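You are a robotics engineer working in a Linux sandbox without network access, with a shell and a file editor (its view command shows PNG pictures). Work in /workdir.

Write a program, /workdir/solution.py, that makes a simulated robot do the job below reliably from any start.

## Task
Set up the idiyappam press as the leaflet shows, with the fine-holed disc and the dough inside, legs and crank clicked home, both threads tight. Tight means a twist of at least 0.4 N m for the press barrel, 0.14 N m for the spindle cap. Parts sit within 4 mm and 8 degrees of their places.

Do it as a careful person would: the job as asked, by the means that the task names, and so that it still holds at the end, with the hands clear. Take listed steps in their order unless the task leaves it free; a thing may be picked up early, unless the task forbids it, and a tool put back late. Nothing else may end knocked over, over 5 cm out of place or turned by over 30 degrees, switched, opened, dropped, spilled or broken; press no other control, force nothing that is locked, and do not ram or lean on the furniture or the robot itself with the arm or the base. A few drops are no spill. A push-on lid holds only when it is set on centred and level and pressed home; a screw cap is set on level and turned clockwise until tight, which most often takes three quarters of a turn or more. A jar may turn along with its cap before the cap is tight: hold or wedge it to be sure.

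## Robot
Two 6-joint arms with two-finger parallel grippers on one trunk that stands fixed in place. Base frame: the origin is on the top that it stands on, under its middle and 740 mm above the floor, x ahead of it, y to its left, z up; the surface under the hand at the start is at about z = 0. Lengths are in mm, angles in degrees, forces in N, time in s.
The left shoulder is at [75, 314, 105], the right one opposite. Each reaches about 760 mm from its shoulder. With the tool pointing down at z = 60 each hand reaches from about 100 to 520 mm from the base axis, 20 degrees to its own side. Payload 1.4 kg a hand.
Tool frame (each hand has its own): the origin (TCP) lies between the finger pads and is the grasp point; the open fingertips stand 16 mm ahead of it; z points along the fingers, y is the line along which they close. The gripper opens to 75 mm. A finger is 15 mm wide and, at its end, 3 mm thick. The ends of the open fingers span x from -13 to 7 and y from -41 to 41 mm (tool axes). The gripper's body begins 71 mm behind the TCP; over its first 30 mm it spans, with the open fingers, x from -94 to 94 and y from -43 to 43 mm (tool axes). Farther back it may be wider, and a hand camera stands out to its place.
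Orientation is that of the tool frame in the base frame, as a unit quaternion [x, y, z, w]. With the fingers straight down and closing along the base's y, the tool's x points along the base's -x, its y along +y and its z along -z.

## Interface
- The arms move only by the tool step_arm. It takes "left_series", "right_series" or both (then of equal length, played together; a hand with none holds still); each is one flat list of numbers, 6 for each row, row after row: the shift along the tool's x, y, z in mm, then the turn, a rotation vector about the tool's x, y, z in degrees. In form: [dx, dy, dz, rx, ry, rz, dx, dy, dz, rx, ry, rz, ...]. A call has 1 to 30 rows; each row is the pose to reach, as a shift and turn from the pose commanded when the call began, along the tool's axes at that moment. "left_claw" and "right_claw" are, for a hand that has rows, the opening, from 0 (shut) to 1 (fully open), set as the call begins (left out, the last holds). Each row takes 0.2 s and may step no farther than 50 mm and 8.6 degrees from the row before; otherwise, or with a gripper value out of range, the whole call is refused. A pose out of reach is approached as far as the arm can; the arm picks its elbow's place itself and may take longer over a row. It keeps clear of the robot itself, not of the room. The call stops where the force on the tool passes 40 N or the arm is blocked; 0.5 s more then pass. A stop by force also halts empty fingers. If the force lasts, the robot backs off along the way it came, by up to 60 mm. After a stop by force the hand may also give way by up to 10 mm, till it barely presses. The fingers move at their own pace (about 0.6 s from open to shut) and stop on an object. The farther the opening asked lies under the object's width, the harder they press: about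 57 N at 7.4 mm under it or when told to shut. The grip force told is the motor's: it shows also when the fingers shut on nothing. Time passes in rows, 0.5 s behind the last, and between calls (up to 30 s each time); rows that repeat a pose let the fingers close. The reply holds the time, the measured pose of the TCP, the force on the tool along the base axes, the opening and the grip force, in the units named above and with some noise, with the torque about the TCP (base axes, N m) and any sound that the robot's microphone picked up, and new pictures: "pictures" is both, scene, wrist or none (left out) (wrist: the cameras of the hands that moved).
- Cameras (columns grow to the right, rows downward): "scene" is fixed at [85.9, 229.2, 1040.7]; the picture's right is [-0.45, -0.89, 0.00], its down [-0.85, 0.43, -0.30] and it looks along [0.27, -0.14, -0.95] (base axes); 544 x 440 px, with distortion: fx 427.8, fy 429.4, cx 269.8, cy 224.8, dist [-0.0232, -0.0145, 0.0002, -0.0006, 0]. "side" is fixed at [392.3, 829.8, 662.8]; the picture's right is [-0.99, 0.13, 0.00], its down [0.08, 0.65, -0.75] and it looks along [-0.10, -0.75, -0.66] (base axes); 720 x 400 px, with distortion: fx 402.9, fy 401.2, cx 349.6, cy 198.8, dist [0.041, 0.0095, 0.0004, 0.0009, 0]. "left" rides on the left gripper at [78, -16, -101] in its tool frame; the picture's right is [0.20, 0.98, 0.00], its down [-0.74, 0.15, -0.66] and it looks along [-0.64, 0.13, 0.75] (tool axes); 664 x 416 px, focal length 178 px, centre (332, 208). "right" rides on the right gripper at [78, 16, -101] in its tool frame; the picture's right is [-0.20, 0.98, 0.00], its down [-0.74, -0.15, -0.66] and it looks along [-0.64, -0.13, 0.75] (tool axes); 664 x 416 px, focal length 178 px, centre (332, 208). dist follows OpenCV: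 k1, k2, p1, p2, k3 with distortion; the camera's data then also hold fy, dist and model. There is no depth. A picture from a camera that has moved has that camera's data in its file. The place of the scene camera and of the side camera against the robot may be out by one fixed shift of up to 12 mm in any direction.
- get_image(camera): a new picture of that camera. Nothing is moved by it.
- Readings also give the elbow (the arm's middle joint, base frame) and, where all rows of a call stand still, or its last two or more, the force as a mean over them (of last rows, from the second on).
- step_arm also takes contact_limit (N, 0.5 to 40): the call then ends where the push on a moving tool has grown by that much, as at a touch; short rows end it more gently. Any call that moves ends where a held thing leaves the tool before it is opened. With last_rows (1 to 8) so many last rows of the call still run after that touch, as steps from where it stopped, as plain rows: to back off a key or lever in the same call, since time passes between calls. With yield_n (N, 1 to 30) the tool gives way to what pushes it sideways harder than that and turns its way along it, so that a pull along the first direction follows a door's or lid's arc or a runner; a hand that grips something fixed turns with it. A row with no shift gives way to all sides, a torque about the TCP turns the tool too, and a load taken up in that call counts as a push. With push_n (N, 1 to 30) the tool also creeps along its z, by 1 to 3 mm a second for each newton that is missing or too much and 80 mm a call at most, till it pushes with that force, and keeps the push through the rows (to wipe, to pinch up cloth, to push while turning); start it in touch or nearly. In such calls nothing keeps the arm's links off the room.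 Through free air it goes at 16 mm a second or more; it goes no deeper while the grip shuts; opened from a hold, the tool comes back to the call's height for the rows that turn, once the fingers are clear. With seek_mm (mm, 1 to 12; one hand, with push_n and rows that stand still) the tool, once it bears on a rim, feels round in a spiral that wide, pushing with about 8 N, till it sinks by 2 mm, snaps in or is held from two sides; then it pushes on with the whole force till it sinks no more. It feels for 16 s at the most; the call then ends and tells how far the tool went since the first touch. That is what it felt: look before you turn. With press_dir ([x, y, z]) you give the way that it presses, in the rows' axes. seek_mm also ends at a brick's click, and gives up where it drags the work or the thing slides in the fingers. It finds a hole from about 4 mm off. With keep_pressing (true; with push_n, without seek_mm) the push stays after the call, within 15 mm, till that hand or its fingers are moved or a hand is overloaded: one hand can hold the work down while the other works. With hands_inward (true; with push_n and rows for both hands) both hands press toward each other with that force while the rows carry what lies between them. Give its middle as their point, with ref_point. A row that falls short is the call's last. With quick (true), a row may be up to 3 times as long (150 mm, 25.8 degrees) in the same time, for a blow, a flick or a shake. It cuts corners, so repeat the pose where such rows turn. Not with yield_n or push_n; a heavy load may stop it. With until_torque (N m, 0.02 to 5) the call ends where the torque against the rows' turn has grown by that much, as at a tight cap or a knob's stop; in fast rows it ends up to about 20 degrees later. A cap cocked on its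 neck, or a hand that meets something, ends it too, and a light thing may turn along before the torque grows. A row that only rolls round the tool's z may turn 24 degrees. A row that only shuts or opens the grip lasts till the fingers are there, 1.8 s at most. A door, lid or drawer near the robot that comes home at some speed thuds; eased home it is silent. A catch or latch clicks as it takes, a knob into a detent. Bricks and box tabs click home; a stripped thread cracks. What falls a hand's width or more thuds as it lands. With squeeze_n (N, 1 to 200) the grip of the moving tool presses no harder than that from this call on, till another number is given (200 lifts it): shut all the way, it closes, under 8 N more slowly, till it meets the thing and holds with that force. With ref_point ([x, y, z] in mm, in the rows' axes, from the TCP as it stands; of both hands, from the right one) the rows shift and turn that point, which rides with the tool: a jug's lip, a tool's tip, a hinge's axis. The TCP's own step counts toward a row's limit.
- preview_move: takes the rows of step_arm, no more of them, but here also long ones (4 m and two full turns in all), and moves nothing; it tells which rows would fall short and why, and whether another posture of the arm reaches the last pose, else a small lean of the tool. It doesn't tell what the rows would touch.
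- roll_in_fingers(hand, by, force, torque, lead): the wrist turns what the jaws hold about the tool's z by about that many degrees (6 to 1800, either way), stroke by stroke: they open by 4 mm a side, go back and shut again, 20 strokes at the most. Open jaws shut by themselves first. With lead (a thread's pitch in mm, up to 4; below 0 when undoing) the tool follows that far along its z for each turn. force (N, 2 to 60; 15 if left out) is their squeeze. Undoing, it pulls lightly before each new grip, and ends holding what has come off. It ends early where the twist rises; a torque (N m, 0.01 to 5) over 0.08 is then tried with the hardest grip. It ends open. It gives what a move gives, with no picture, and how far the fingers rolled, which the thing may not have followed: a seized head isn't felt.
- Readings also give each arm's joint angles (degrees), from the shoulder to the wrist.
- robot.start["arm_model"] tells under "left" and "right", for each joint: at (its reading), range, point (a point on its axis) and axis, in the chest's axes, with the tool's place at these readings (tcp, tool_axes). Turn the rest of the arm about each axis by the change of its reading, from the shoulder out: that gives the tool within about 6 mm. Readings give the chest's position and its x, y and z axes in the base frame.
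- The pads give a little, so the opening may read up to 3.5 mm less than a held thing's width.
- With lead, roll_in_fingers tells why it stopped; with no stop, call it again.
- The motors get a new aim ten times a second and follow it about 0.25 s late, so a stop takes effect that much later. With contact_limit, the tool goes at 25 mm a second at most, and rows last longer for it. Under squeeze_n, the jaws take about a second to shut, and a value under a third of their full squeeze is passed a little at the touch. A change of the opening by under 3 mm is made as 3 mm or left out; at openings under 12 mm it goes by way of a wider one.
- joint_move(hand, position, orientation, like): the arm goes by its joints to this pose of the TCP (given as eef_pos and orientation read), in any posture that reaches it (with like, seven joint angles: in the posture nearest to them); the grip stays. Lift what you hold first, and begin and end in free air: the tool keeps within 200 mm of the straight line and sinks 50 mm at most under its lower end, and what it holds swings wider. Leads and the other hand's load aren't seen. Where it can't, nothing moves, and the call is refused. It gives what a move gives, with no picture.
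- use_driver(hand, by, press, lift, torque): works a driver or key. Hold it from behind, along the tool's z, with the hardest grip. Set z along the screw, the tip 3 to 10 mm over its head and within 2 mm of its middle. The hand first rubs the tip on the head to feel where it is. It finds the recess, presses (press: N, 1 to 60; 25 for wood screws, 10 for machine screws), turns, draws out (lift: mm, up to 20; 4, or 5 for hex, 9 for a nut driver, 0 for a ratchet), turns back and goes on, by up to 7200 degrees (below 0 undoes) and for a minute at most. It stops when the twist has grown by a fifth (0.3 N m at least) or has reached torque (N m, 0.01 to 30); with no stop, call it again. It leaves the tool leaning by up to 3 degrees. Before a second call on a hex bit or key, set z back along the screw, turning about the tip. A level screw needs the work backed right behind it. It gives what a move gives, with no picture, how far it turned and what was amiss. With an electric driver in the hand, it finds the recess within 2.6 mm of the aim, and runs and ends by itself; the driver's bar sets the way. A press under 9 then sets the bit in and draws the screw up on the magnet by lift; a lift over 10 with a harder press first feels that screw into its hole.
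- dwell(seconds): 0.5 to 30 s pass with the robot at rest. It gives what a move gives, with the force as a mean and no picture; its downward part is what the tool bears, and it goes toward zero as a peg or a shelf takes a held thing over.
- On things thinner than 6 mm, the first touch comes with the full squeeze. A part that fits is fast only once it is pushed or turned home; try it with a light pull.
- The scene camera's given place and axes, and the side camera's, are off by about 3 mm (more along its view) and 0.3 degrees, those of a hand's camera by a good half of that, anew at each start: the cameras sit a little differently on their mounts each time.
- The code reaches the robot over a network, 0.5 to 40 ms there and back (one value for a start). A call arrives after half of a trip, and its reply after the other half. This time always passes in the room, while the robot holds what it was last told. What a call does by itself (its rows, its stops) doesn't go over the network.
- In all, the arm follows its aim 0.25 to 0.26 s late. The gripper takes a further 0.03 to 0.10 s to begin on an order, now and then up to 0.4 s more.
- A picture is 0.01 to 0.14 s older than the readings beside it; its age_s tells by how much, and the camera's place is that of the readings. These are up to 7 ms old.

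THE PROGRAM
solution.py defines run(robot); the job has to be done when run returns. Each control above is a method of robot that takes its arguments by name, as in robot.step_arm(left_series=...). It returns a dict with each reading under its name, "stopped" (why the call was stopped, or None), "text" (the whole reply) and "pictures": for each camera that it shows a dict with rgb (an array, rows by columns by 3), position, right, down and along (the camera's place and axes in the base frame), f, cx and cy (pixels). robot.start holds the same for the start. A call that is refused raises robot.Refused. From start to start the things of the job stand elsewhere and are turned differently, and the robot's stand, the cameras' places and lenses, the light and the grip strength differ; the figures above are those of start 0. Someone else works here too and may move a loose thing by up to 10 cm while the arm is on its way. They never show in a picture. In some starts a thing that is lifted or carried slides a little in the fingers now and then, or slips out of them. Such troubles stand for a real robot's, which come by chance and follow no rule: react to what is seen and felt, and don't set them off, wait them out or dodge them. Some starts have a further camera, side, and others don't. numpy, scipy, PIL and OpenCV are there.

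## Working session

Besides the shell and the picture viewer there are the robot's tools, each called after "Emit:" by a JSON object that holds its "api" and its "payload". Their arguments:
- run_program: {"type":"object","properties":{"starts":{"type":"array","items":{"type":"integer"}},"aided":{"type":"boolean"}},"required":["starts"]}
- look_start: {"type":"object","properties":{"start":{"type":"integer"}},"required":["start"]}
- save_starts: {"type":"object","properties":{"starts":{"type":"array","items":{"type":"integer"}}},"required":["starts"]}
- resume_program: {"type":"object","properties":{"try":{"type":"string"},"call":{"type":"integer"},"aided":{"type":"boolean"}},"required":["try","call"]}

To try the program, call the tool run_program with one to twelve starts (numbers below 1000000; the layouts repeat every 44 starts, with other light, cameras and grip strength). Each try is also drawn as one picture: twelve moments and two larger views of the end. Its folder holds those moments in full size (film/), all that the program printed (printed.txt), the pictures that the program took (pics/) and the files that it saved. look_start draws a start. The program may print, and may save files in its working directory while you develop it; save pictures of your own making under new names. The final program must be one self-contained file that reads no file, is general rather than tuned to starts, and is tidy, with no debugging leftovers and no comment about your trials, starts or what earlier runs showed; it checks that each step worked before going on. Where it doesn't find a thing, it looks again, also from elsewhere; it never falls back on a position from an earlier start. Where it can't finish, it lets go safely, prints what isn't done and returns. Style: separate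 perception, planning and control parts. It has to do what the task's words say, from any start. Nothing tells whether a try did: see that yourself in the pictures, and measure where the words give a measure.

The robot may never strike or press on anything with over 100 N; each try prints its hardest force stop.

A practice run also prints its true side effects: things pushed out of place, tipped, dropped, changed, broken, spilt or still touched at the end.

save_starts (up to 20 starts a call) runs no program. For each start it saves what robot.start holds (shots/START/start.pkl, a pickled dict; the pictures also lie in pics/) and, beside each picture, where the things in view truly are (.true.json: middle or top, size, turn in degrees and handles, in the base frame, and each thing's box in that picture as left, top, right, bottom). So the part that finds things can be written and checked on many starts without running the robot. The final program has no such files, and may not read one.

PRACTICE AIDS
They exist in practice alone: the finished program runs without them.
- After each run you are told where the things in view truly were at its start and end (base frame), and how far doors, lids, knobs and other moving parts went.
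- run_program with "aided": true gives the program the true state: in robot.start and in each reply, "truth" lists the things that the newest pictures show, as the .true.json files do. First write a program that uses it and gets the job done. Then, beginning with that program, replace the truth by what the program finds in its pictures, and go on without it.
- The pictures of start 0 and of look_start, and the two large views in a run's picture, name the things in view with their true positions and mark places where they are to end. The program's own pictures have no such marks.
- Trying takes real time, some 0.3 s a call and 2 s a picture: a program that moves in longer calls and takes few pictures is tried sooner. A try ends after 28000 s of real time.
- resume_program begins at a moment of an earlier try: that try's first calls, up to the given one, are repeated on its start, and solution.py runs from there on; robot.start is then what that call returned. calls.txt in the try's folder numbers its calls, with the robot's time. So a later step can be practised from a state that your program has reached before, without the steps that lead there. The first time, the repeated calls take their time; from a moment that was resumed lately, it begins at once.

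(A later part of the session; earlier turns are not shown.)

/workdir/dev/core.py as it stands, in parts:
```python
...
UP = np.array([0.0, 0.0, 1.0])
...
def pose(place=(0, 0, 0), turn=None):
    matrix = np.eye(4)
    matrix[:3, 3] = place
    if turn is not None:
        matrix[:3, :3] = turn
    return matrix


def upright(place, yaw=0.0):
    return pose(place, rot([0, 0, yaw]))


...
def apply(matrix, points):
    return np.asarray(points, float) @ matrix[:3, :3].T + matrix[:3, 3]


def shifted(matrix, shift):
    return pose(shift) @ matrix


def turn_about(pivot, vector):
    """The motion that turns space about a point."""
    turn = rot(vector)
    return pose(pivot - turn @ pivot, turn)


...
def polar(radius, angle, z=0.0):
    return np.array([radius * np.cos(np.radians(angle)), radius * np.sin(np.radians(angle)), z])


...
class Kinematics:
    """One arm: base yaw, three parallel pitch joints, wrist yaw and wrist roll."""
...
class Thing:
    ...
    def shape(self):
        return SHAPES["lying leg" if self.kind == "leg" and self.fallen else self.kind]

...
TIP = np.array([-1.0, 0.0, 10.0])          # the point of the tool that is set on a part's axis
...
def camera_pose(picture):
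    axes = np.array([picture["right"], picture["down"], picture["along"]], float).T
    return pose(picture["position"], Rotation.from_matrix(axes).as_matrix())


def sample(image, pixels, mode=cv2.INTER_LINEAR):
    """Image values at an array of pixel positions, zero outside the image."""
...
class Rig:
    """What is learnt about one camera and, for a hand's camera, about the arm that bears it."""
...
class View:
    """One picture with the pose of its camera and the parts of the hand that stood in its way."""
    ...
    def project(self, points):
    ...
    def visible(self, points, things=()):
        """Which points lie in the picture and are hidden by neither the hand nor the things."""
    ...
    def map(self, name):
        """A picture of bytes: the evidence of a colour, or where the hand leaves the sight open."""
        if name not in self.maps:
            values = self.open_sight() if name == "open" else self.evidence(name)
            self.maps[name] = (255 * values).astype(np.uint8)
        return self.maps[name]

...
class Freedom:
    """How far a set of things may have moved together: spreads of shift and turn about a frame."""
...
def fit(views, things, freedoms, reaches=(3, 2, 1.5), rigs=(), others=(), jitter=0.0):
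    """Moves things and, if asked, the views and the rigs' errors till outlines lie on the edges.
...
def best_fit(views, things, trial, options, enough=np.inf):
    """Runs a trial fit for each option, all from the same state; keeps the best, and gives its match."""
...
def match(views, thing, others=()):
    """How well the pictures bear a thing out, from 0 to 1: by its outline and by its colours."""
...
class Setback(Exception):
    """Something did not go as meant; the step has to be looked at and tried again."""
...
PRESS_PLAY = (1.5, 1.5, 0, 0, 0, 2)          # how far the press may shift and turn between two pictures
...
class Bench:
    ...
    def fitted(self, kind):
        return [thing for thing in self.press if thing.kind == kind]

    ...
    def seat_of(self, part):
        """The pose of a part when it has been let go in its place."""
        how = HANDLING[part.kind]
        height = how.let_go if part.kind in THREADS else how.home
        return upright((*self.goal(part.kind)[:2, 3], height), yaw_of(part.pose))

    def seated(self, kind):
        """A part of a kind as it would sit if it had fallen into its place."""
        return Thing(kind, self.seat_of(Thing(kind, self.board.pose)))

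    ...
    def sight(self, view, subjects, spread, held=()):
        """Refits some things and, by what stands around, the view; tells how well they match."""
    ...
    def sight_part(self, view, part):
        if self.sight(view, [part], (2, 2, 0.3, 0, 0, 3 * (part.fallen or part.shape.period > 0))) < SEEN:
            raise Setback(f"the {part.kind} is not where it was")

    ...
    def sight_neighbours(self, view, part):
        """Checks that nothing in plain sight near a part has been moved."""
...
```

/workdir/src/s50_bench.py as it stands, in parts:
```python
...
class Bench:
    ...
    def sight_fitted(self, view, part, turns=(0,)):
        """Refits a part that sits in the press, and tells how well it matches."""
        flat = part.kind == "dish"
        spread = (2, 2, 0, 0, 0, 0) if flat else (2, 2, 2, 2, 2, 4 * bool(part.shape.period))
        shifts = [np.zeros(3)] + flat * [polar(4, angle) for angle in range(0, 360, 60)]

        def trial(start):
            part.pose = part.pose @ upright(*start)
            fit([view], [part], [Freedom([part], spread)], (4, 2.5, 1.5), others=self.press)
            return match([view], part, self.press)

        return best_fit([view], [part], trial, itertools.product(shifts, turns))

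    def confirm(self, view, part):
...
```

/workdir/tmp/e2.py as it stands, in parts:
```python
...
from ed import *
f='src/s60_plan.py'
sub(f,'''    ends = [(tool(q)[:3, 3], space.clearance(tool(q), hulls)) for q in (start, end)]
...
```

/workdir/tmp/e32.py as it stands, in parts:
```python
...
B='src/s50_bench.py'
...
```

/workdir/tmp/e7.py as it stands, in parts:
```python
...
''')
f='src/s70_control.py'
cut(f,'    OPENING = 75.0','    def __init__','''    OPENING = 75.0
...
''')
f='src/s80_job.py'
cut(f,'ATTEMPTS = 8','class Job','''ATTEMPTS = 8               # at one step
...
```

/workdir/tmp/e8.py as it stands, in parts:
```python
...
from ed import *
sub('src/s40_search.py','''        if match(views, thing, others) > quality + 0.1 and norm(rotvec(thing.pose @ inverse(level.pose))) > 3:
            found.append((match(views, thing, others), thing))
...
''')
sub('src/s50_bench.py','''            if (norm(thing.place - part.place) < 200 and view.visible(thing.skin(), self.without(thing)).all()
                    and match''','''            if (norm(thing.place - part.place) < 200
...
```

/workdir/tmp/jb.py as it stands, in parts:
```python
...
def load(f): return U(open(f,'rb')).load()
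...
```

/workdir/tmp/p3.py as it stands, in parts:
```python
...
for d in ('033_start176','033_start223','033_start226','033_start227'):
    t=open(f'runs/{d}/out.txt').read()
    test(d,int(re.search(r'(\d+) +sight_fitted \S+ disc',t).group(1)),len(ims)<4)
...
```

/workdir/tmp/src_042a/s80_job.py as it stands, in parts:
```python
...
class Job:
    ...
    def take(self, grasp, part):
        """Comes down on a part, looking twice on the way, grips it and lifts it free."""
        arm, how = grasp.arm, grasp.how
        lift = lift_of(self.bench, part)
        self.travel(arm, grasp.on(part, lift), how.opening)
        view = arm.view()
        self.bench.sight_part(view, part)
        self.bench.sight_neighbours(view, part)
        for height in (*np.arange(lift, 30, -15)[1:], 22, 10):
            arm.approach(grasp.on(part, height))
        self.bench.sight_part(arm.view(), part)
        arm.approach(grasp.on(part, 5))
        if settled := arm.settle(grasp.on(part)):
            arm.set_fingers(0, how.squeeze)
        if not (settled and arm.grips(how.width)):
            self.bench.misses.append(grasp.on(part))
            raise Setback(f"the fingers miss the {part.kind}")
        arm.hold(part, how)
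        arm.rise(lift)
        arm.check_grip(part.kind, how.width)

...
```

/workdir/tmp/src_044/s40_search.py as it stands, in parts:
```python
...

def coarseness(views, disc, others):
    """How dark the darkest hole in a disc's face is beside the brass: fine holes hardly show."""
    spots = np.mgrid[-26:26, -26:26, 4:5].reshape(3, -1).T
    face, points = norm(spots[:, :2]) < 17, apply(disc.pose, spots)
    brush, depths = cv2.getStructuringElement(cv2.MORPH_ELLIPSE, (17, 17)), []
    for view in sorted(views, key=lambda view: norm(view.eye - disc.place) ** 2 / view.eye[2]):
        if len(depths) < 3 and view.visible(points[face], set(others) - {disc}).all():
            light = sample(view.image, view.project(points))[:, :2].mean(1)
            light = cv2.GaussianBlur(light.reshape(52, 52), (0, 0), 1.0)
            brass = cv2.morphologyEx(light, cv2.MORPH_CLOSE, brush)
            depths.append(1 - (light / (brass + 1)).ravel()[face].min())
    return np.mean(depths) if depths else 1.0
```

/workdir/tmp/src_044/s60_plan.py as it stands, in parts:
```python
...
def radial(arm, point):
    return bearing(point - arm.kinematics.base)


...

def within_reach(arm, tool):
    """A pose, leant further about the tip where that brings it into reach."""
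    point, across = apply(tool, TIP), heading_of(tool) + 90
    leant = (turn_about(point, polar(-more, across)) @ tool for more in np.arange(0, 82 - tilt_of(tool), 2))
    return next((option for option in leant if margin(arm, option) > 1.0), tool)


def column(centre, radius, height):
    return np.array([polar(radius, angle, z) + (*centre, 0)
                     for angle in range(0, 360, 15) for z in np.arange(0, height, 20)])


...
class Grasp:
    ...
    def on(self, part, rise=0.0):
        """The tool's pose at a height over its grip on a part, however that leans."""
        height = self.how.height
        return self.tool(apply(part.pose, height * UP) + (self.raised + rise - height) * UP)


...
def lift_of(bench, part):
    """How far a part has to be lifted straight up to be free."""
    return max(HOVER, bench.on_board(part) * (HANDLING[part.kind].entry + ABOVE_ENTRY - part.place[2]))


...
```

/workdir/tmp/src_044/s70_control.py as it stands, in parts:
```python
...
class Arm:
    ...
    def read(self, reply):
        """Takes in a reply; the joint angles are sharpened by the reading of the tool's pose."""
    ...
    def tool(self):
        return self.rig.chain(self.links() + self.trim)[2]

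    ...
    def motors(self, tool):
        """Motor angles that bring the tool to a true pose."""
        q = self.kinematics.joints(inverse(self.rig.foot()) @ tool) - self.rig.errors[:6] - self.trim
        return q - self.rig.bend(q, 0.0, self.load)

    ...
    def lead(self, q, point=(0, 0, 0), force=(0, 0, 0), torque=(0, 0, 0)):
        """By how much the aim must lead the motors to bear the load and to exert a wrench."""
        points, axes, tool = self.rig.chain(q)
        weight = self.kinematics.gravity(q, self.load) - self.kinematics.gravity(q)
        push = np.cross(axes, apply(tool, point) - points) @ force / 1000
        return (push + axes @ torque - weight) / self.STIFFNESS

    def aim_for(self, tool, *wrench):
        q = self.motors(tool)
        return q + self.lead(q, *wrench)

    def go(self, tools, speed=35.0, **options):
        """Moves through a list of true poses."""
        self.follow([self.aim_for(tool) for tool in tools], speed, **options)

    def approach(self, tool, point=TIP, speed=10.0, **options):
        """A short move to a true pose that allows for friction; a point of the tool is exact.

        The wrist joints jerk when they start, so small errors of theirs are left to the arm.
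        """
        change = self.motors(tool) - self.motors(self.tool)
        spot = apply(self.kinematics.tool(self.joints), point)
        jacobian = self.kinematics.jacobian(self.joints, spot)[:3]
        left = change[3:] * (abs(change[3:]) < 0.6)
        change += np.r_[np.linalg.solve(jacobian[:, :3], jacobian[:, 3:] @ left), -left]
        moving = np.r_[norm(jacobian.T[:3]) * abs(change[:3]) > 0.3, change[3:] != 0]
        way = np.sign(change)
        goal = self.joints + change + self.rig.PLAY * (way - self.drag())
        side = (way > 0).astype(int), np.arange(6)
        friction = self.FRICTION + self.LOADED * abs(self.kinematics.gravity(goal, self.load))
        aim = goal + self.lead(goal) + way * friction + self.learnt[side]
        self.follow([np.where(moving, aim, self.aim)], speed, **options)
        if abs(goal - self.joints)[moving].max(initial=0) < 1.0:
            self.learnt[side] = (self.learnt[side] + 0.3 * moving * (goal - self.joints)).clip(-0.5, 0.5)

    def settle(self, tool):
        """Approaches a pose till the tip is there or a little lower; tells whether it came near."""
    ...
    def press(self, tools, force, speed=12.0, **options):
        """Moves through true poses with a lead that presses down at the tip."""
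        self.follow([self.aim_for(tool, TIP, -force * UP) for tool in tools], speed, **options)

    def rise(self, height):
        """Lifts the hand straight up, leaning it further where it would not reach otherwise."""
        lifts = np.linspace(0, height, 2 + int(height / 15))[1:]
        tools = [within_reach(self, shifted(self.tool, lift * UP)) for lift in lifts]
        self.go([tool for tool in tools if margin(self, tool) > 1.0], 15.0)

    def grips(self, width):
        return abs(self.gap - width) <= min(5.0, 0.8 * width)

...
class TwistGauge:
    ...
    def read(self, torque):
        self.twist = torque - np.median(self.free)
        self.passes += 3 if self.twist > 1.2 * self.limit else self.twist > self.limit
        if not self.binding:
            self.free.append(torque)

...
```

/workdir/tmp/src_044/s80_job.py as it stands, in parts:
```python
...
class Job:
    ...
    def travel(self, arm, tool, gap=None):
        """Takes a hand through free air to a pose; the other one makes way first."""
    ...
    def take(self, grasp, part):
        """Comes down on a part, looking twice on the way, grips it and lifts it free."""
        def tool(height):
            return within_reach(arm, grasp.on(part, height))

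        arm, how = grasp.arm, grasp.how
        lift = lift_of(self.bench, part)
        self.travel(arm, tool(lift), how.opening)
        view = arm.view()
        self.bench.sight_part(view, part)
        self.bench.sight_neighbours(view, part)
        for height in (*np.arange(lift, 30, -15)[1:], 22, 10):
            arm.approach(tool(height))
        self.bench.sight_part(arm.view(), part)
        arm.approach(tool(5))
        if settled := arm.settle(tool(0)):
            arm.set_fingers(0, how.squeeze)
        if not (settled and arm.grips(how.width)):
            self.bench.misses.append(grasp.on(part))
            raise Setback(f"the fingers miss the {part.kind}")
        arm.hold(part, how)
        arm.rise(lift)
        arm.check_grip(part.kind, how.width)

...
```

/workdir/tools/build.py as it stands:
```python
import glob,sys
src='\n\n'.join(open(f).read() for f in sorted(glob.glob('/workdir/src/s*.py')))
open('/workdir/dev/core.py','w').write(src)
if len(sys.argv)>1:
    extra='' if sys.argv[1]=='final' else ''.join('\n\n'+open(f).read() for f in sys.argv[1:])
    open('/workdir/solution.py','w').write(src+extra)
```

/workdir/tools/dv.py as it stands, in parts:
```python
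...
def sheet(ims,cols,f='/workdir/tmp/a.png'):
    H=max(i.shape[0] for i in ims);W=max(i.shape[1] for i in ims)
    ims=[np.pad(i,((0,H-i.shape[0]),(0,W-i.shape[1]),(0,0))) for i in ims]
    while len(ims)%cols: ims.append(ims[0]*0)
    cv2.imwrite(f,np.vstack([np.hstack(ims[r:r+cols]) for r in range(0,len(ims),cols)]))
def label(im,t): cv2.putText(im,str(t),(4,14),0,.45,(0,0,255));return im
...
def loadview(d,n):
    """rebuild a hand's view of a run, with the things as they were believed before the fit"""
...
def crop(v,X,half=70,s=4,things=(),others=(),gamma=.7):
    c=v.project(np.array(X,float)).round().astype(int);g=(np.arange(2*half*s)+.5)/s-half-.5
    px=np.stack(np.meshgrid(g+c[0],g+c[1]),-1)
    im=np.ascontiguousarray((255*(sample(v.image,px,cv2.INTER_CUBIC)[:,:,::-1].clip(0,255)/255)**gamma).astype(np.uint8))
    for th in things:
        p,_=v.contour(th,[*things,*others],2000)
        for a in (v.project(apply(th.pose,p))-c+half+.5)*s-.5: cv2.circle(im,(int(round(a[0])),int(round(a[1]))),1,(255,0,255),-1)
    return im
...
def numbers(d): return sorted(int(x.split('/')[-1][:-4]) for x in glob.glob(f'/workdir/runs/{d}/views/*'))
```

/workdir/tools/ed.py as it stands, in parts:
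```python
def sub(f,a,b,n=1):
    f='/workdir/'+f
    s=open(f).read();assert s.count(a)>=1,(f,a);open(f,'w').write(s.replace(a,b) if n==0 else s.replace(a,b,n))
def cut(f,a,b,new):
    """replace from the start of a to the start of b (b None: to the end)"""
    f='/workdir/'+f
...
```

```bash
cd /workdir && cat > tmp/e.py <<'E'
import sys;sys.path.insert(0,'tools')
from ed import *
f='src/s60_plan.py'
cut(f,'def within_reach(','def column(','''def within_reach(arm, tool, point=TIP):
    """A pose, leant outward about a point of the tool as far as the elbow and the wrist need it."""
    pivot = apply(tool, point)
    for lean in range(45):
        leant = turn_about(pivot, polar(-lean, radial(arm, pivot) + 90)) @ tool
        elbow, wrist = arm.motors(leant)[2:4]
        if elbow > Kinematics.LOW[2] + 7 and wrist < Kinematics.HIGH[3] - 1:
            return leant
    raise Setback("a pose is out of the arm's reach")


''')
f='src/s70_control.py'
sub(f,'''        q = self.motors(tool)
        return q + self.lead(q, *wrench)''','''        q = self.motors(within_reach(self, tool))
        return q + self.lead(q, *wrench)''')
sub(f,'change = self.motors(tool) - self.motors(self.tool)','change = self.motors(within_reach(self, tool, point)) - self.motors(self.tool)')
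cut(f,'        """Lifts the hand straight up','    def grips(','''        lifts = np.linspace(0, height, 2 + int(height / 15))[1:]
        self.go([shifted(self.tool, lift * UP) for lift in lifts], 15.0)

''')
f='src/s80_job.py'
cut(f,'        def tool(height):\n            return within_reach','        if settled :=','''        arm, how = grasp.arm, grasp.how
        lift = lift_of(self.bench, part)
        self.travel(arm, grasp.on(part, lift), how.opening)
        view = arm.view()
        self.bench.sight_part(view, part)
        self.bench.sight_neighbours(view, part)
        for height in np.linspace(lift, 10, 1 + round((lift - 10) / 12))[1:]:
            arm.approach(grasp.on(part, height))
        self.bench.sight_part(arm.view(), part)
        arm.approach(grasp.on(part, 5))
''')
sub(f,'arm.settle(tool(0))','arm.settle(grasp.on(part))')
E
python tmp/e.py; python tools/build.py; cat > tmp/m1.py <<'E'
import sys;sys.path.insert(0,'tmp')
from jb import *
import re
def share(v,part,B,col):
    top=part.shape.solids[0].z1
    P=apply(part.pose,[polar(r,a,top) for r in (3,8,13,17) for a in range(0,360,20)])
    s=v.visible(P,set(B.press)-{part});e=sample(v.map(col),v.project(P))[s]/255
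    return round(e.mean(),2) if s.any() else -1,int(s.sum())
if __name__=='__main__':
  for k,col in (('disc','yellow'),('dough','pale')):
    pos=[];neg=[]
    for f in sorted(glob.glob('runs/03[357]*/out.txt')+glob.glob('runs/04[013]*/out.txt')):
        d=f.split('/')[1];L=open(f).read()
        for n in re.findall(r'(\d+) +sight_fitted [\d.]+ '+k+'@',L)[-1:]:
            v=loadview(d,int(n));B=v.bench;p=B.fitted(k)
            if not p: continue
            p=p[0];B.press.remove(p);B.sight(v,B.press,PRESS_PLAY,[p]);p.pose=B.seat_of(p);pos.append(share(v,p,B,col))
            N=[m for m in numbers(d) if m<int(n)][-2]
            v=loadview(d,N);B=v.bench
            if v.held is None: continue
            B.sight(v,B.press,PRESS_PLAY,[v.held]);neg.append(share(v,B.seated(k),B,col))
    print(k,len(pos),'pos',sorted(pos)[:12],min(x[1] for x in pos),'\nneg',sorted(neg)[-12:])
E
export OMP_NUM_THREADS=1; python tmp/m1.py | sed 's/np.float64//g'
```

```text
disc 38 pos [((0.98), 72), ((0.99), 69), ((0.99), 70), ((0.99), 70), ((0.99), 70), ((0.99), 70), ((0.99), 70), ((0.99), 71), ((0.99), 72), ((0.99), 72), ((0.99), 72), ((0.99), 72)] 69 
neg [((0.75), 72), ((0.75), 72), ((0.76), 72), ((0.77), 72), ((0.78), 72), ((0.79), 72), ((0.79), 72), ((0.8), 68), ((0.81), 72), ((0.81), 72), ((0.82), 72), ((0.83), 72)]
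dough 39 pos [((0.04), 29), ((0.09), 37), ((0.1), 31), ((0.12), 30), ((0.16), 31), ((0.19), 30), ((0.2), 39), ((0.23), 28), ((0.26), 33), ((0.26), 37), ((0.27), 22), ((0.27), 32)] 11 
neg [((0.0), 36), ((0.0), 37), ((0.0), 38), ((0.0), 38), ((0.0), 40), ((0.0), 44), ((0.01), 38), ((0.02), 38), ((0.05), 37), ((0.06), 34), ((0.07), 28), ((0.38), 30)]
```

```bash
cd /workdir && cat > tmp/m2.py <<'E'
import sys;sys.path.insert(0,'tmp')
from jb import *
from m1 import share
ims=[]
for n,h in (('232','right'),('267','left'),('281','right'),('1355','right')):
    f=f'runs/044_start34/pics/{n}_{h}';m=json.load(open(f+'.json'));m=m.get('camera',m) if isinstance(m.get('camera'),dict) else m
    if n=='232': print(m)
    v0=loadview('045_start34',[k for k in numbers('045_start34') if pickle.load(open(f'runs/045_start34/views/{k}.pkl','rb'))['arm']==h][-1])
    pic=dict(m,rgb=cv2.imread(f+'.png')[:,:,::-1]);pic.setdefault('f',v0.focal[0])
    rig=Rig(camera_pose(pic));rig.table_tints=v0.rig.table_tints;v=View(pic,rig)
    br=Thing('bracket',upright((363,65,90),-86));best=(0,)
    for dx,dy in itertools.product((-20,-10,0,10,20),repeat=2):
        br.pose=upright((363+dx,65+dy,90),-86);fit([v],[br],[Freedom([br],(10,10,10,3,3,3))],(15,10,6,4,2));q=match([v],br)
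        if q>best[0]: best=q,br.pose
    br.pose=best[1];disc=Thing('disc',br.pose@pose((0,0,5)));B=v0.bench;B.press=[br]
    print(n,best[0],share(v,disc,B,'yellow'),match([v],disc,[br]));ims.append(crop(v,disc.place,60,3,[br,disc]))
sheet(ims,4)
E
export OMP_NUM_THREADS=1; python tmp/m2.py
```

```text
{'position': [272.8, 7.0, 235.4], 'right': [-0.6381, 0.7568, 0.1417], 'down': [0.4064, 0.1748, 0.8968], 'along': [0.6539, 0.6299, -0.4192], 'f': 177.5, 'cx': 332.0, 'cy': 208.0, 'age_s': 0.015}
232 0.34886621710681154 (np.float64(0.6), 68) 0.0718969825128337
267 0.5660625283022166 (np.float64(0.46), 72) 0.20762218518311143
281 0.427159096314495 (np.float64(0.73), 72) 0.14164052960161938
1355 0.23167191840043191 (np.float64(0.96), 8) 0.05431289739051204
```

View /workdir/tmp/a.png

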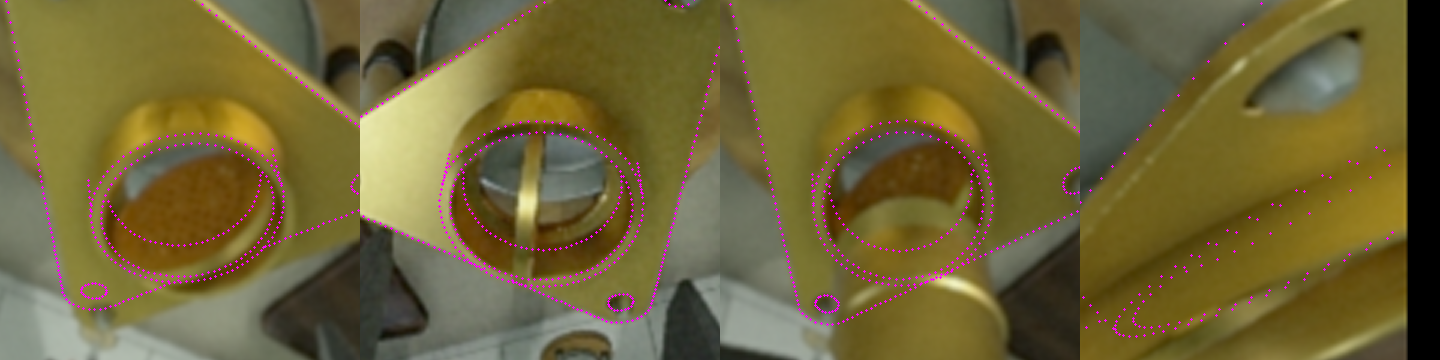

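```bash
cd /workdir && cat > tmp/e.py <<'E'
import sys;sys.path.insert(0,'tools')
from ed import *
sub('src/s40_search.py','def coarseness(','''def all_brass(view, disc, others):
    """Whether brass shows all over a disc's face; past one that sits aslant, the dish shows."""
    face = apply(disc.pose, [polar(radius, angle, 4) for radius in (3, 8, 13, 17)
                             for angle in range(0, 360, 20)])
    brass = sample(view.map("yellow"), view.project(face))[view.visible(face, set(others) - {disc})]
    return len(brass) > 0 and brass.mean() > 0.9 * 255


def coarseness(''')
sub('src/s50_bench.py','''        return best_fit([view], [part], trial, itertools.product(shifts, turns))
''','''        quality = best_fit([view], [part], trial, itertools.product(shifts, turns))
        return quality if part.kind != "disc" or all_brass(view, part, self.press) else 0.0
''')
E
python tmp/e.py; python tools/build.py; cat > tmp/m3.py <<'E'
import sys;sys.path.insert(0,'tmp')
from jb import *
import re
pos=[];neg=[]
for f in sorted(glob.glob('runs/03[3-7]*/out.txt')+glob.glob('runs/04[0135]*/out.txt')):
    d=f.split('/')[1];L=open(f).read()
    for n in re.findall(r'(\d+) +sight_fitted [\d.]+ disc@',L)[-1:]:
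        v=loadview(d,int(n));B=v.bench;p=B.fitted('disc')
        if not p: continue
        p=p[0];B.press.remove(p);B.sight(v,B.press,PRESS_PLAY,[p]);p.pose=B.seat_of(p);pos.append(round(B.sight_fitted(v,p),2))
        v=loadview(d,[m for m in numbers(d) if m<int(n)][-2]);B=v.bench
        if v.held is None: continue
        B.sight(v,B.press,PRESS_PLAY,[v.held]);neg.append(round(B.sight_fitted(v,B.seated('disc')),2))
print(len(pos),sorted(pos)[:10],sorted(neg)[-6:])
E
export OMP_NUM_THREADS=1; python tmp/m3.py; python tools/build.py dev/wrap.py
```

```text
45 [0.3, 0.44, 0.47, 0.48, 0.49, 0.51, 0.51, 0.52, 0.54, 0.54] [0.0, 0.0, 0.0, 0.0, 0.0, 0.0]
```

Emit:
{"api": "run_program", "payload": {"starts": [34,22,159,78,66], "aided": true}}

```text
start 34: the program ran to its end; ended at 1918 s after 1237 calls; force stops 0; side effects: none; picture: runs/046_start34/film.png
truly, at the start (base frame, mm): round press board middle [363.0, 68.0, 10.0], turned -85.0 degrees; noodle dish middle [312.0, 451.0, 14.0], turned -95.0 degrees; three-cornered bracket middle [305.0, 298.0, 15.0], turned -95.0 degrees; fine-holed disc middle [255.0, -172.0, 16.0], turned -98.0 degrees; rice dough roll middle [356.0, -97.0, 31.0], turned -98.0 degrees; brass piston middle [340.0, -174.0, 16.0], turned -98.0 degrees; press leg middle [451.0, 460.0, 54.0], turned -95.0 degrees; press leg middle [447.0, 405.0, 54.0], turned -95.0 degrees; press leg middle [442.0, 350.0, 54.0], turned -95.0 degrees; press barrel middle [437.0, -133.0, 44.0], turned -98.0 degrees; spindle cap middle [421.0, -246.0, 39.0], turned -98.0 degrees; press crank middle [325.0, -280.0, 23.0], turned -98.0 degrees; dark tray middle [345.0, 363.0, 10.0], turned -95.0 degrees; dark tray middle [341.0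, -204.0, 7.0], turned -98.0 degrees; slotted disc middle [244.0, -251.0, 16.0], turned -98.0 degrees; star-holed disc middle [266.0, -93.0, 16.0], turned -98.0 degrees
truly, at the end (base frame, mm): round press board middle [365.0, 71.0, 10.0], turned -86.0 degrees; noodle dish middle [367.0, 79.0, 30.0], turned 143.0 degrees; three-cornered bracket middle [380.0, 73.0, 101.0], turned -86.0 degrees; fine-holed disc middle [365.0, 75.0, 105.0], turned -78.0 degrees; rice dough roll middle [354.0, -102.0, 31.0], turned -107.0 degrees; brass piston middle [341.0, -174.0, 16.0], turned -98.0 degrees; press leg middle [330.0, 122.0, 54.0], turned -151.0 degrees; press leg middle [338.0, 15.0, 54.0], turned -157.0 degrees; press leg middle [426.0, 76.0, 54.0], turned -134.0 degrees; press barrel middle [428.0, -87.0, 42.0], turned 57.0 degrees; spindle cap middle [421.0, -246.0, 39.0], turned -98.0 degrees; press crank middle [326.0, -280.0, 23.0], turned -98.0 degrees; slotted disc middle [244.0, -251.0, 16.0], turned -98.0 degrees; dark tray middle [345.0, 363.0, 10.0], turned -95.0 degrees; dark tray middle [341.0, -204.0, 7.0], turned -98.0 degrees
Setback (set in the disc): the disc does not show in its place
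TIPPED 240 fine-holed disc [364.0, 71.0, 104.0] 35
Setback (set in the barrel): the barrel does not go in
TIPPED 399 fine-holed disc [365.0, 71.0, 105.0] 27
Setback (set in the barrel): the barrel does not go in
TIPPED 558 fine-holed disc [364.0, 71.0, 104.0] 22
Setback (set in the barrel): the barrel does not go in
TIPPED 717 fine-holed disc [364.0, 72.0, 105.0] 22
Setback (set in the barrel): the barrel does not go in
TIPPED 862 fine-holed disc [365.0, 72.0, 104.0] 23
Setback (set in the barrel): the barrel does not go in
TIPPED 1011 fine-holed disc [365.0, 73.0, 104.0] 23
Setback (set in the barrel): the barrel does not go in
TIPPED 1160 fine-holed disc [365.0, 74.0, 104.0] 23
Setback (set in the barrel): the barrel does not show in its place
TIPPED 1233 fine-holed disc [365.0, 75.0, 105.0] 28
TIPPED 1233 press barrel [428.0, -87.0, 42.0] 90
Setback (set in the barrel): the barrel is not to be found
Not done: set in the barrel, screw the barrel tight, set in the dough, set in the piston, set in the cap, screw the cap tight, set in the crank

start 22: the program ran to its end; ended at 1324 s after 751 calls; force stops 0; side effects: none; picture: runs/046_start22/film.png
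truly, at the start (base frame, mm): round press board middle [365.0, 75.0, 10.0], turned -81.0 degrees; noodle dish middle [283.0, 448.0, 14.0], turned -99.0 degrees; three-cornered bracket middle [263.0, 296.0, 15.0], turned -99.0 degrees; fine-holed disc middle [259.0, -169.0, 16.0], turned -95.0 degrees; rice dough roll middle [357.0, -90.0, 31.0], turned -95.0 degrees; brass piston middle [345.0, -167.0, 16.0], turned -95.0 degrees; press leg middle [422.0, 445.0, 54.0], turned -99.0 degrees; press leg middle [413.0, 391.0, 54.0], turned -99.0 degrees; press leg middle [404.0, 337.0, 54.0], turned -99.0 degrees; press barrel middle [439.0, -121.0, 44.0], turned -95.0 degrees; spindle cap middle [429.0, -234.0, 39.0], turned -95.0 degrees; press crank middle [335.0, -274.0, 23.0], turned -95.0 degrees; dark tray middle [308.0, 358.0, 10.0], turned -99.0 degrees; dark tray middle [347.0, -197.0, 7.0], turned -95.0 degrees; slotted disc middle [252.0, -249.0, 16.0], turned -95.0 degrees; star-holed disc middle [266.0, -90.0, 16.0], turned -95.0 degrees
truly, at the end (base frame, mm): round press board middle [364.0, 76.0, 10.0], turned -83.0 degrees; noodle dish middle [364.0, 77.0, 30.0], turned -140.0 degrees; three-cornered bracket middle [379.0, 78.0, 101.0], turned -83.0 degrees; fine-holed disc middle [364.0, 75.0, 97.0], turned -69.0 degrees; rice dough roll middle [362.0, 78.0, 126.0], turned -84.0 degrees; brass piston middle [364.0, 76.0, 165.0], turned -73.0 degrees; press leg middle [327.0, 125.0, 54.0], turned -157.0 degrees; press leg middle [340.0, 19.0, 54.0], turned -161.0 degrees; press leg middle [426.0, 83.0, 54.0], turned -138.0 degrees; press barrel middle [365.0, 55.0, 139.0], turned -86.0 degrees; spindle cap middle [364.0, 76.0, 204.0], turned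 -54.0 degrees; press crank middle [368.0, 49.0, 246.0], turned -82.0 degrees; dark tray middle [308.0, 358.0, 10.0], turned -99.0 degrees; slotted disc middle [252.0, -249.0, 16.0], turned -95.0 degrees
SLID? 409 dough [ -2.8   0.1 -13.6] 0
SLID? 412 dough [ -2.2  -0.  -14.3] 1
Setback (set in the crank): the crank is not where it was
Setback (set in the crank): stopped in row 5 (left hand): the held thing left the tool; the commanded pose is now the measured one
The press is set up.

start 159: the program ran to its end; ended at 1235 s after 769 calls; force stops 0; side effects: none; picture: runs/046_start159/film.png
truly, at the start (base frame, mm): round press board middle [437.0, 289.0, 10.0], turned -139.0 degrees; noodle dish middle [675.0, 608.0, 14.0], turned -152.0 degrees; three-cornered bracket middle [543.0, 531.0, 15.0], turned -152.0 degrees; fine-holed disc middle [195.0, 182.0, 16.0], turned -137.0 degrees; rice dough roll middle [320.0, 176.0, 31.0], turned -137.0 degrees; brass piston middle [260.0, 126.0, 16.0], turned -137.0 degrees; press leg middle [757.0, 495.0, 54.0], turned -152.0 degrees; press leg middle [709.0, 469.0, 54.0], turned -152.0 degrees; press leg middle [660.0, 444.0, 54.0], turned -152.0 degrees; press barrel middle [360.0, 97.0, 44.0], turned -137.0 degrees; spindle cap middle [277.0, 20.0, 39.0], turned -137.0 degrees; press crank middle [181.0, 54.0, 23.0], turned -137.0 degrees; dark tray middle [241.0, 102.0, 7.0], turned -137.0 degrees; star-holed disc middle [253.0, 236.0, 16.0], turned -137.0 degrees; slotted disc middle [136.0, 128.0, 16.0], turned -137.0 degrees
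truly, at the end (base frame, mm): round press board middle [437.0, 288.0, 10.0], turned -143.0 degrees; noodle dish middle [437.0, 287.0, 30.0], turned 140.0 degrees; three-cornered bracket middle [446.0, 275.0, 101.0], turned -144.0 degrees; fine-holed disc middle [437.0, 287.0, 97.0], turned -129.0 degrees; rice dough roll middle [436.0, 287.0, 126.0], turned -112.0 degrees; brass piston middle [437.0, 287.0, 165.0], turned -82.0 degrees; press leg middle [375.0, 281.0, 54.0], turned -132.0 degrees; press leg middle [461.0, 345.0, 54.0], turned -119.0 degrees; press leg middle [474.0, 238.0, 54.0], turned 166.0 degrees; press barrel middle [421.0, 273.0, 139.0], turned -138.0 degrees; spindle cap middle [437.0, 287.0, 204.0], turned -85.0 degrees; press crank middle [415.0, 271.0, 246.0], turned -144.0 degrees; dark tray middle [241.0, 102.0, 7.0], turned -137.0 degrees; star-holed disc middle [253.0, 236.0, 16.0], turned -137.0 degrees; slotted disc middle [136.0, 128.0, 16.0], turned -137.0 degrees
Setback (set in the dish): the dish sits off its place
Setback (set in the barrel): stopped in row 6 (left hand): the held thing left the tool; the commanded pose is now the measured one
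The press is set up.

start 78: the program ran to its end; ended at 1090 s after 668 calls; force stops 0; side effects: none; picture: runs/046_start78/film.png
truly, at the start (base frame, mm): round press board middle [363.0, 68.0, 10.0], turned -85.0 degrees; noodle dish middle [312.0, 451.0, 14.0], turned -95.0 degrees; three-cornered bracket middle [305.0, 298.0, 15.0], turned -95.0 degrees; fine-holed disc middle [255.0, -172.0, 16.0], turned -98.0 degrees; rice dough roll middle [356.0, -97.0, 31.0], turned -98.0 degrees; brass piston middle [340.0, -174.0, 16.0], turned -98.0 degrees; press leg middle [451.0, 460.0, 54.0], turned -95.0 degrees; press leg middle [447.0, 405.0, 54.0], turned -95.0 degrees; press leg middle [442.0, 350.0, 54.0], turned -95.0 degrees; press barrel middle [437.0, -133.0, 44.0], turned -98.0 degrees; spindle cap middle [421.0, -246.0, 39.0], turned -98.0 degrees; press crank middle [325.0, -280.0, 23.0], turned -98.0 degrees; dark tray middle [345.0, 363.0, 10.0], turned -95.0 degrees; dark tray middle [341.0, -204.0, 7.0], turned -98.0 degrees; slotted disc middle [244.0, -251.0, 16.0], turned -98.0 degrees; star-holed disc middle [266.0, -93.0, 16.0], turned -98.0 degrees
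truly, at the end (base frame, mm): round press board middle [364.0, 70.0, 10.0], turned -92.0 degrees; noodle dish middle [363.0, 72.0, 30.0], turned 130.0 degrees; three-cornered bracket middle [379.0, 70.0, 101.0], turned -93.0 degrees; fine-holed disc middle [363.0, 70.0, 97.0], turned -89.0 degrees; rice dough roll middle [363.0, 71.0, 126.0], turned -82.0 degrees; brass piston middle [363.0, 70.0, 165.0], turned -75.0 degrees; press leg middle [335.0, 125.0, 54.0], turned -159.0 degrees; press leg middle [331.0, 18.0, 54.0], turned -164.0 degrees; press leg middle [426.0, 68.0, 54.0], turned -142.0 degrees; press barrel middle [361.0, 50.0, 139.0], turned -97.0 degrees; spindle cap middle [364.0, 71.0, 204.0], turned -56.0 degrees; press crank middle [363.0, 43.0, 246.0], turned -92.0 degrees; slotted disc middle [244.0, -251.0, 16.0], turned -98.0 degrees; dark tray middle [345.0, 363.0, 10.0], turned -95.0 degrees; dark tray middle [341.0, -204.0, 7.0], turned -98.0 degrees
The press is set up.

start 66: the program ran to its end; ended at 1209 s after 733 calls; force stops 0; side effects: none; picture: runs/046_start66/film.png
truly, at the start (base frame, mm): round press board middle [365.0, 75.0, 10.0], turned -81.0 degrees; noodle dish middle [283.0, 448.0, 14.0], turned -99.0 degrees; three-cornered bracket middle [263.0, 296.0, 15.0], turned -99.0 degrees; fine-holed disc middle [259.0, -169.0, 16.0], turned -95.0 degrees; rice dough roll middle [357.0, -90.0, 31.0], turned -95.0 degrees; brass piston middle [345.0, -167.0, 16.0], turned -95.0 degrees; press leg middle [422.0, 445.0, 54.0], turned -99.0 degrees; press leg middle [413.0, 391.0, 54.0], turned -99.0 degrees; press leg middle [404.0, 337.0, 54.0], turned -99.0 degrees; press barrel middle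 [439.0, -121.0, 44.0], turned -95.0 degrees; spindle cap middle [429.0, -234.0, 39.0], turned -95.0 degrees; press crank middle [335.0, -274.0, 23.0], turned -95.0 degrees; dark tray middle [308.0, 358.0, 10.0], turned -99.0 degrees; dark tray middle [347.0, -197.0, 7.0], turned -95.0 degrees; slotted disc middle [252.0, -249.0, 16.0], turned -95.0 degrees; star-holed disc middle [266.0, -90.0, 16.0], turned -95.0 degrees
truly, at the end (base frame, mm): round press board middle [364.0, 74.0, 10.0], turned -83.0 degrees; noodle dish middle [365.0, 73.0, 30.0], turned -148.0 degrees; three-cornered bracket middle [379.0, 76.0, 101.0], turned -83.0 degrees; fine-holed disc middle [363.0, 74.0, 97.0], turned -67.0 degrees; rice dough roll middle [363.0, 75.0, 126.0], turned -80.0 degrees; brass piston middle [363.0, 74.0, 165.0], turned -59.0 degrees; press leg middle [326.0, 123.0, 54.0], turned -159.0 degrees; press leg middle [339.0, 17.0, 54.0], turned -164.0 degrees; press leg middle [425.0, 81.0, 54.0], turned -139.0 degrees; press barrel middle [364.0, 53.0, 139.0], turned -88.0 degrees; spindle cap middle [363.0, 74.0, 204.0], turned -55.0 degrees; press crank middle [367.0, 47.0, 246.0], turned -82.0 degrees; dark tray middle [308.0, 358.0, 10.0], turned -99.0 degrees; slotted disc middle [252.0, -249.0, 16.0], turned -95.0 degrees
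Setback (set in the dish): the dish sits off its place
The press is set up.
```

```bash
cd /workdir && awk '/STEP 5 /,/STEP 6 /' runs/046_start34/out.txt | grep -v "travel.*165" | cut -c1-200 | head -48; cat > tmp/m4.py <<'E'
import sys;sys.path.insert(0,'tmp')
from jb import *
import re
d='046_start34';L=open(f'runs/{d}/out.txt').read();s=L[L.index('STEP 5 '):L.index('STEP 6 ')]
ims=[]
for n in [int(x) for x in re.findall(r'(\d+) +sight_press',s)]:
    v=loadview(d,n);B=v.bench;B.sight(v,[t for t in B.press if t.kind!='disc'],PRESS_PLAY,[v.held] if v.held else [])
    ims.append(label(crop(v,B.fitted('bracket')[0].place+(0,0,25),55,4,[v.held] if v.held else []),n))
sheet(ims[:6],3)
E
export OMP_NUM_THREADS=1; python tools/build.py; python tmp/m4.py
```

```text
 187  === STEP 5 disc clock 305.0 cpu 60.36
 188  travel left [106.  561.7 234.9] 78 24 gap 75.0
 189  travel right [ 253.3 -169.1   64. ] 34 16 gap 62.0
 190  sight_part 0.84 disc@[ 253.1 -169.3   14.2] err[-1.9  2.7  0.2] yaw-0.0 tilt 0.0/0 trim [-0.2  3.4 -1.  -2.3 -0.6 -1.1]
 191  approach z 52.51 miss [-1.4 -0.1 -0.8] [-0.2 -0.1  0.1] F [ 1.4 -0.4  0.6] gap 62.0
 192  approach z 40.85 miss [-0.5 -0.5  0.5] [-0.3 -0.1  0.3] F [-0.8  0.   1.7] gap 62.0
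 193  approach z 29.18 miss [ 0.1 -1.3 -0. ] [-0.3 -0.   0.2] F [-0.6  1.4  2.7] gap 62.0
 194  sight_part 0.84 disc@[ 252.9 -169.3   14.3] err[-2.1  2.7  0.3] yaw-0.0 tilt 0.0/0 trim [ 0.9  5.1 -2.4 -2.7 -0.9  0.6]
 195  approach z 24.25 miss [-0.4 -0.1 -0.4] [-0.1  0.1  0.3] F [1.6 0.  1. ] gap 62.0
 196  approach z 19.25 miss [-0.1 -0.3  0.4] [-0.1  0.1  0.2] F [-0.1 -0.5  1.1] gap 62.0
 197  fingers 0 -> 45.6
 199  travel right [361.6  70.9 132.9] 51 16 gap 45.6
 201  sight_held 0.62 [ 0.4  0.3 -0.2] [-0.7  0.7 -0. ]
 201  sight_press 0.48 board@[362.1  71.5  -0. ] err[-0.9  2.5 -0. ] yaw-0.6 tilt 0.0/0 | bracket@[362.   71.2  90. ] err[-0.5  2.2  0. ] yaw0.3 tilt 0.0/0 trim [-0.3 -1.2  3.3 -0.5 -1.5  0.3]
 201  TRUE-taken [ 0.5 -0.  -1.4] tilt 1 0.69 TRUE-grip [ 0.   0.2 -1.1] 0.39
 202  approach z 123.0 miss [ 0.4 -1.2 -3.1] [-0.   0.2  0. ] F [5.4 6.  2. ] gap 45.6
 203  approach z 118.0 miss [-0.3 -0.1 -2.5] [0.  0.1 0.2] F [5.2 6.1 2.8] gap 45.6
 204  sight_held 0.65 [-0.1 -0.1 -1.2] [ 3.3 -2.9 -0.5]
 204  sight_press 0.45 board@[362.2  71.5  -0. ] err[-0.8  2.5 -0. ] yaw-0.7 tilt 0.0/0 | bracket@[362.1  71.1  90. ] err[-0.5  2.2  0. ] yaw0.2 tilt 0.0/0 trim [-0.1 -0.8  3.8 -1.8 -2.   0.6]
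 204  TRUE-taken [ 0.7 -0.6 -1.3] tilt 1 0.98 TRUE-grip [ 0.8 -0.7 -0.1] 5.37
 205  approach z 113.5 miss [2.7 4.9 1.1] [ 1.8 -1.3 -0.4] F [ -8.  -10.2  -5.8] gap 45.6
 206  press 0.0 hd 51.24 lag -0.0 miss [1.6 1.3 0.7] z 115.24 F [3.7 5.3 1.9] M -0.02 gap 45.6
 207  fingers 58 -> 57.7
 210  sight_press 0.41 board@[363.4  73.4  -0. ] err[ 0.4  4.4 -0. ] yaw-0.4 tilt 0.0/0 | bracket@[363.3  73.1  90. ] err[0.7 4.1 0. ] yaw0.5 tilt 0.0/0 trim [-1.6  2.   2.4 -0.7 -3.6 -1.7]
 210  sight_fitted 0.28 disc@[363.9  72.5  95.6] err[-0.1  1.5 11.6] yaw0.0 tilt 0.5/35 off [ 0.7 -0.5  0.6]
 210  !!! SETBACK the disc does not show in its place
 212  travel right [ 117.5 -523.   221.4] -78 17 gap 57.7
 212  LOOK AGAIN 12
 219  travel left [227.6 144.1 230. ] -43 22 gap 75.0
 225  travel left [106.  561.7 234.9] 78 24 gap 75.0
 239  travel right [ 117.5 -523.   221.4] -78 17 gap 74.7
 240  stock cpu 77.19 missing {'disc': 1}
 240  NEW board@[362.1  71.8  -0. ] err[-0.9  2.8 -0. ] yaw-0.5 tilt 0.0/0
 240  TIPPED fine-holed disc [364.0, 71.0, 104.0] 35 [84.0, 125.0]
 240  === STEP 5 disc clock 404.7 cpu 77.2
 241  travel left [362.   71.4 133. ] -37 10 gap 75.0
 242  sight_press 0.62 board@[361.9  71.4  -0. ] err[-1.1  2.4 -0. ] yaw-0.4 tilt 0.0/0 | bracket@[361.7  71.   90. ] err[-0.8  2.1 -0. ] yaw0.5 tilt 0.0/0 trim [ 0.7  1.  -1.9  0.8 -1.1 -1.7]
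 242  sight_fitted 0.33 disc@[360.9  72.4  94.3] err[-3.1  1.4 10.3] yaw0.0 tilt 1.6/35 off [-0.8  1.4 -0.7]
 242  sight_press 0.62 board@[361.9  71.4  -0. ] err[-1.1  2.4 -0. ] yaw-0.4 tilt 0.0/0 | bracket@[361.7  71.   90. ] err[-0.8  2.1 -0. ] yaw0.5 tilt 0.0/0 trim [ 0.7  1.  -1.9  0.7 -1.2 -1.7]
 242  sight_fitted 0.32 disc@[360.9  72.4  94.3] err[-3.1  1.4 10.3] yaw0.0 tilt 1.5/35 off [-0.8  1.4 -0.7]
 242  === STEP 6 barrel clock 420.8 cpu 78.07
```

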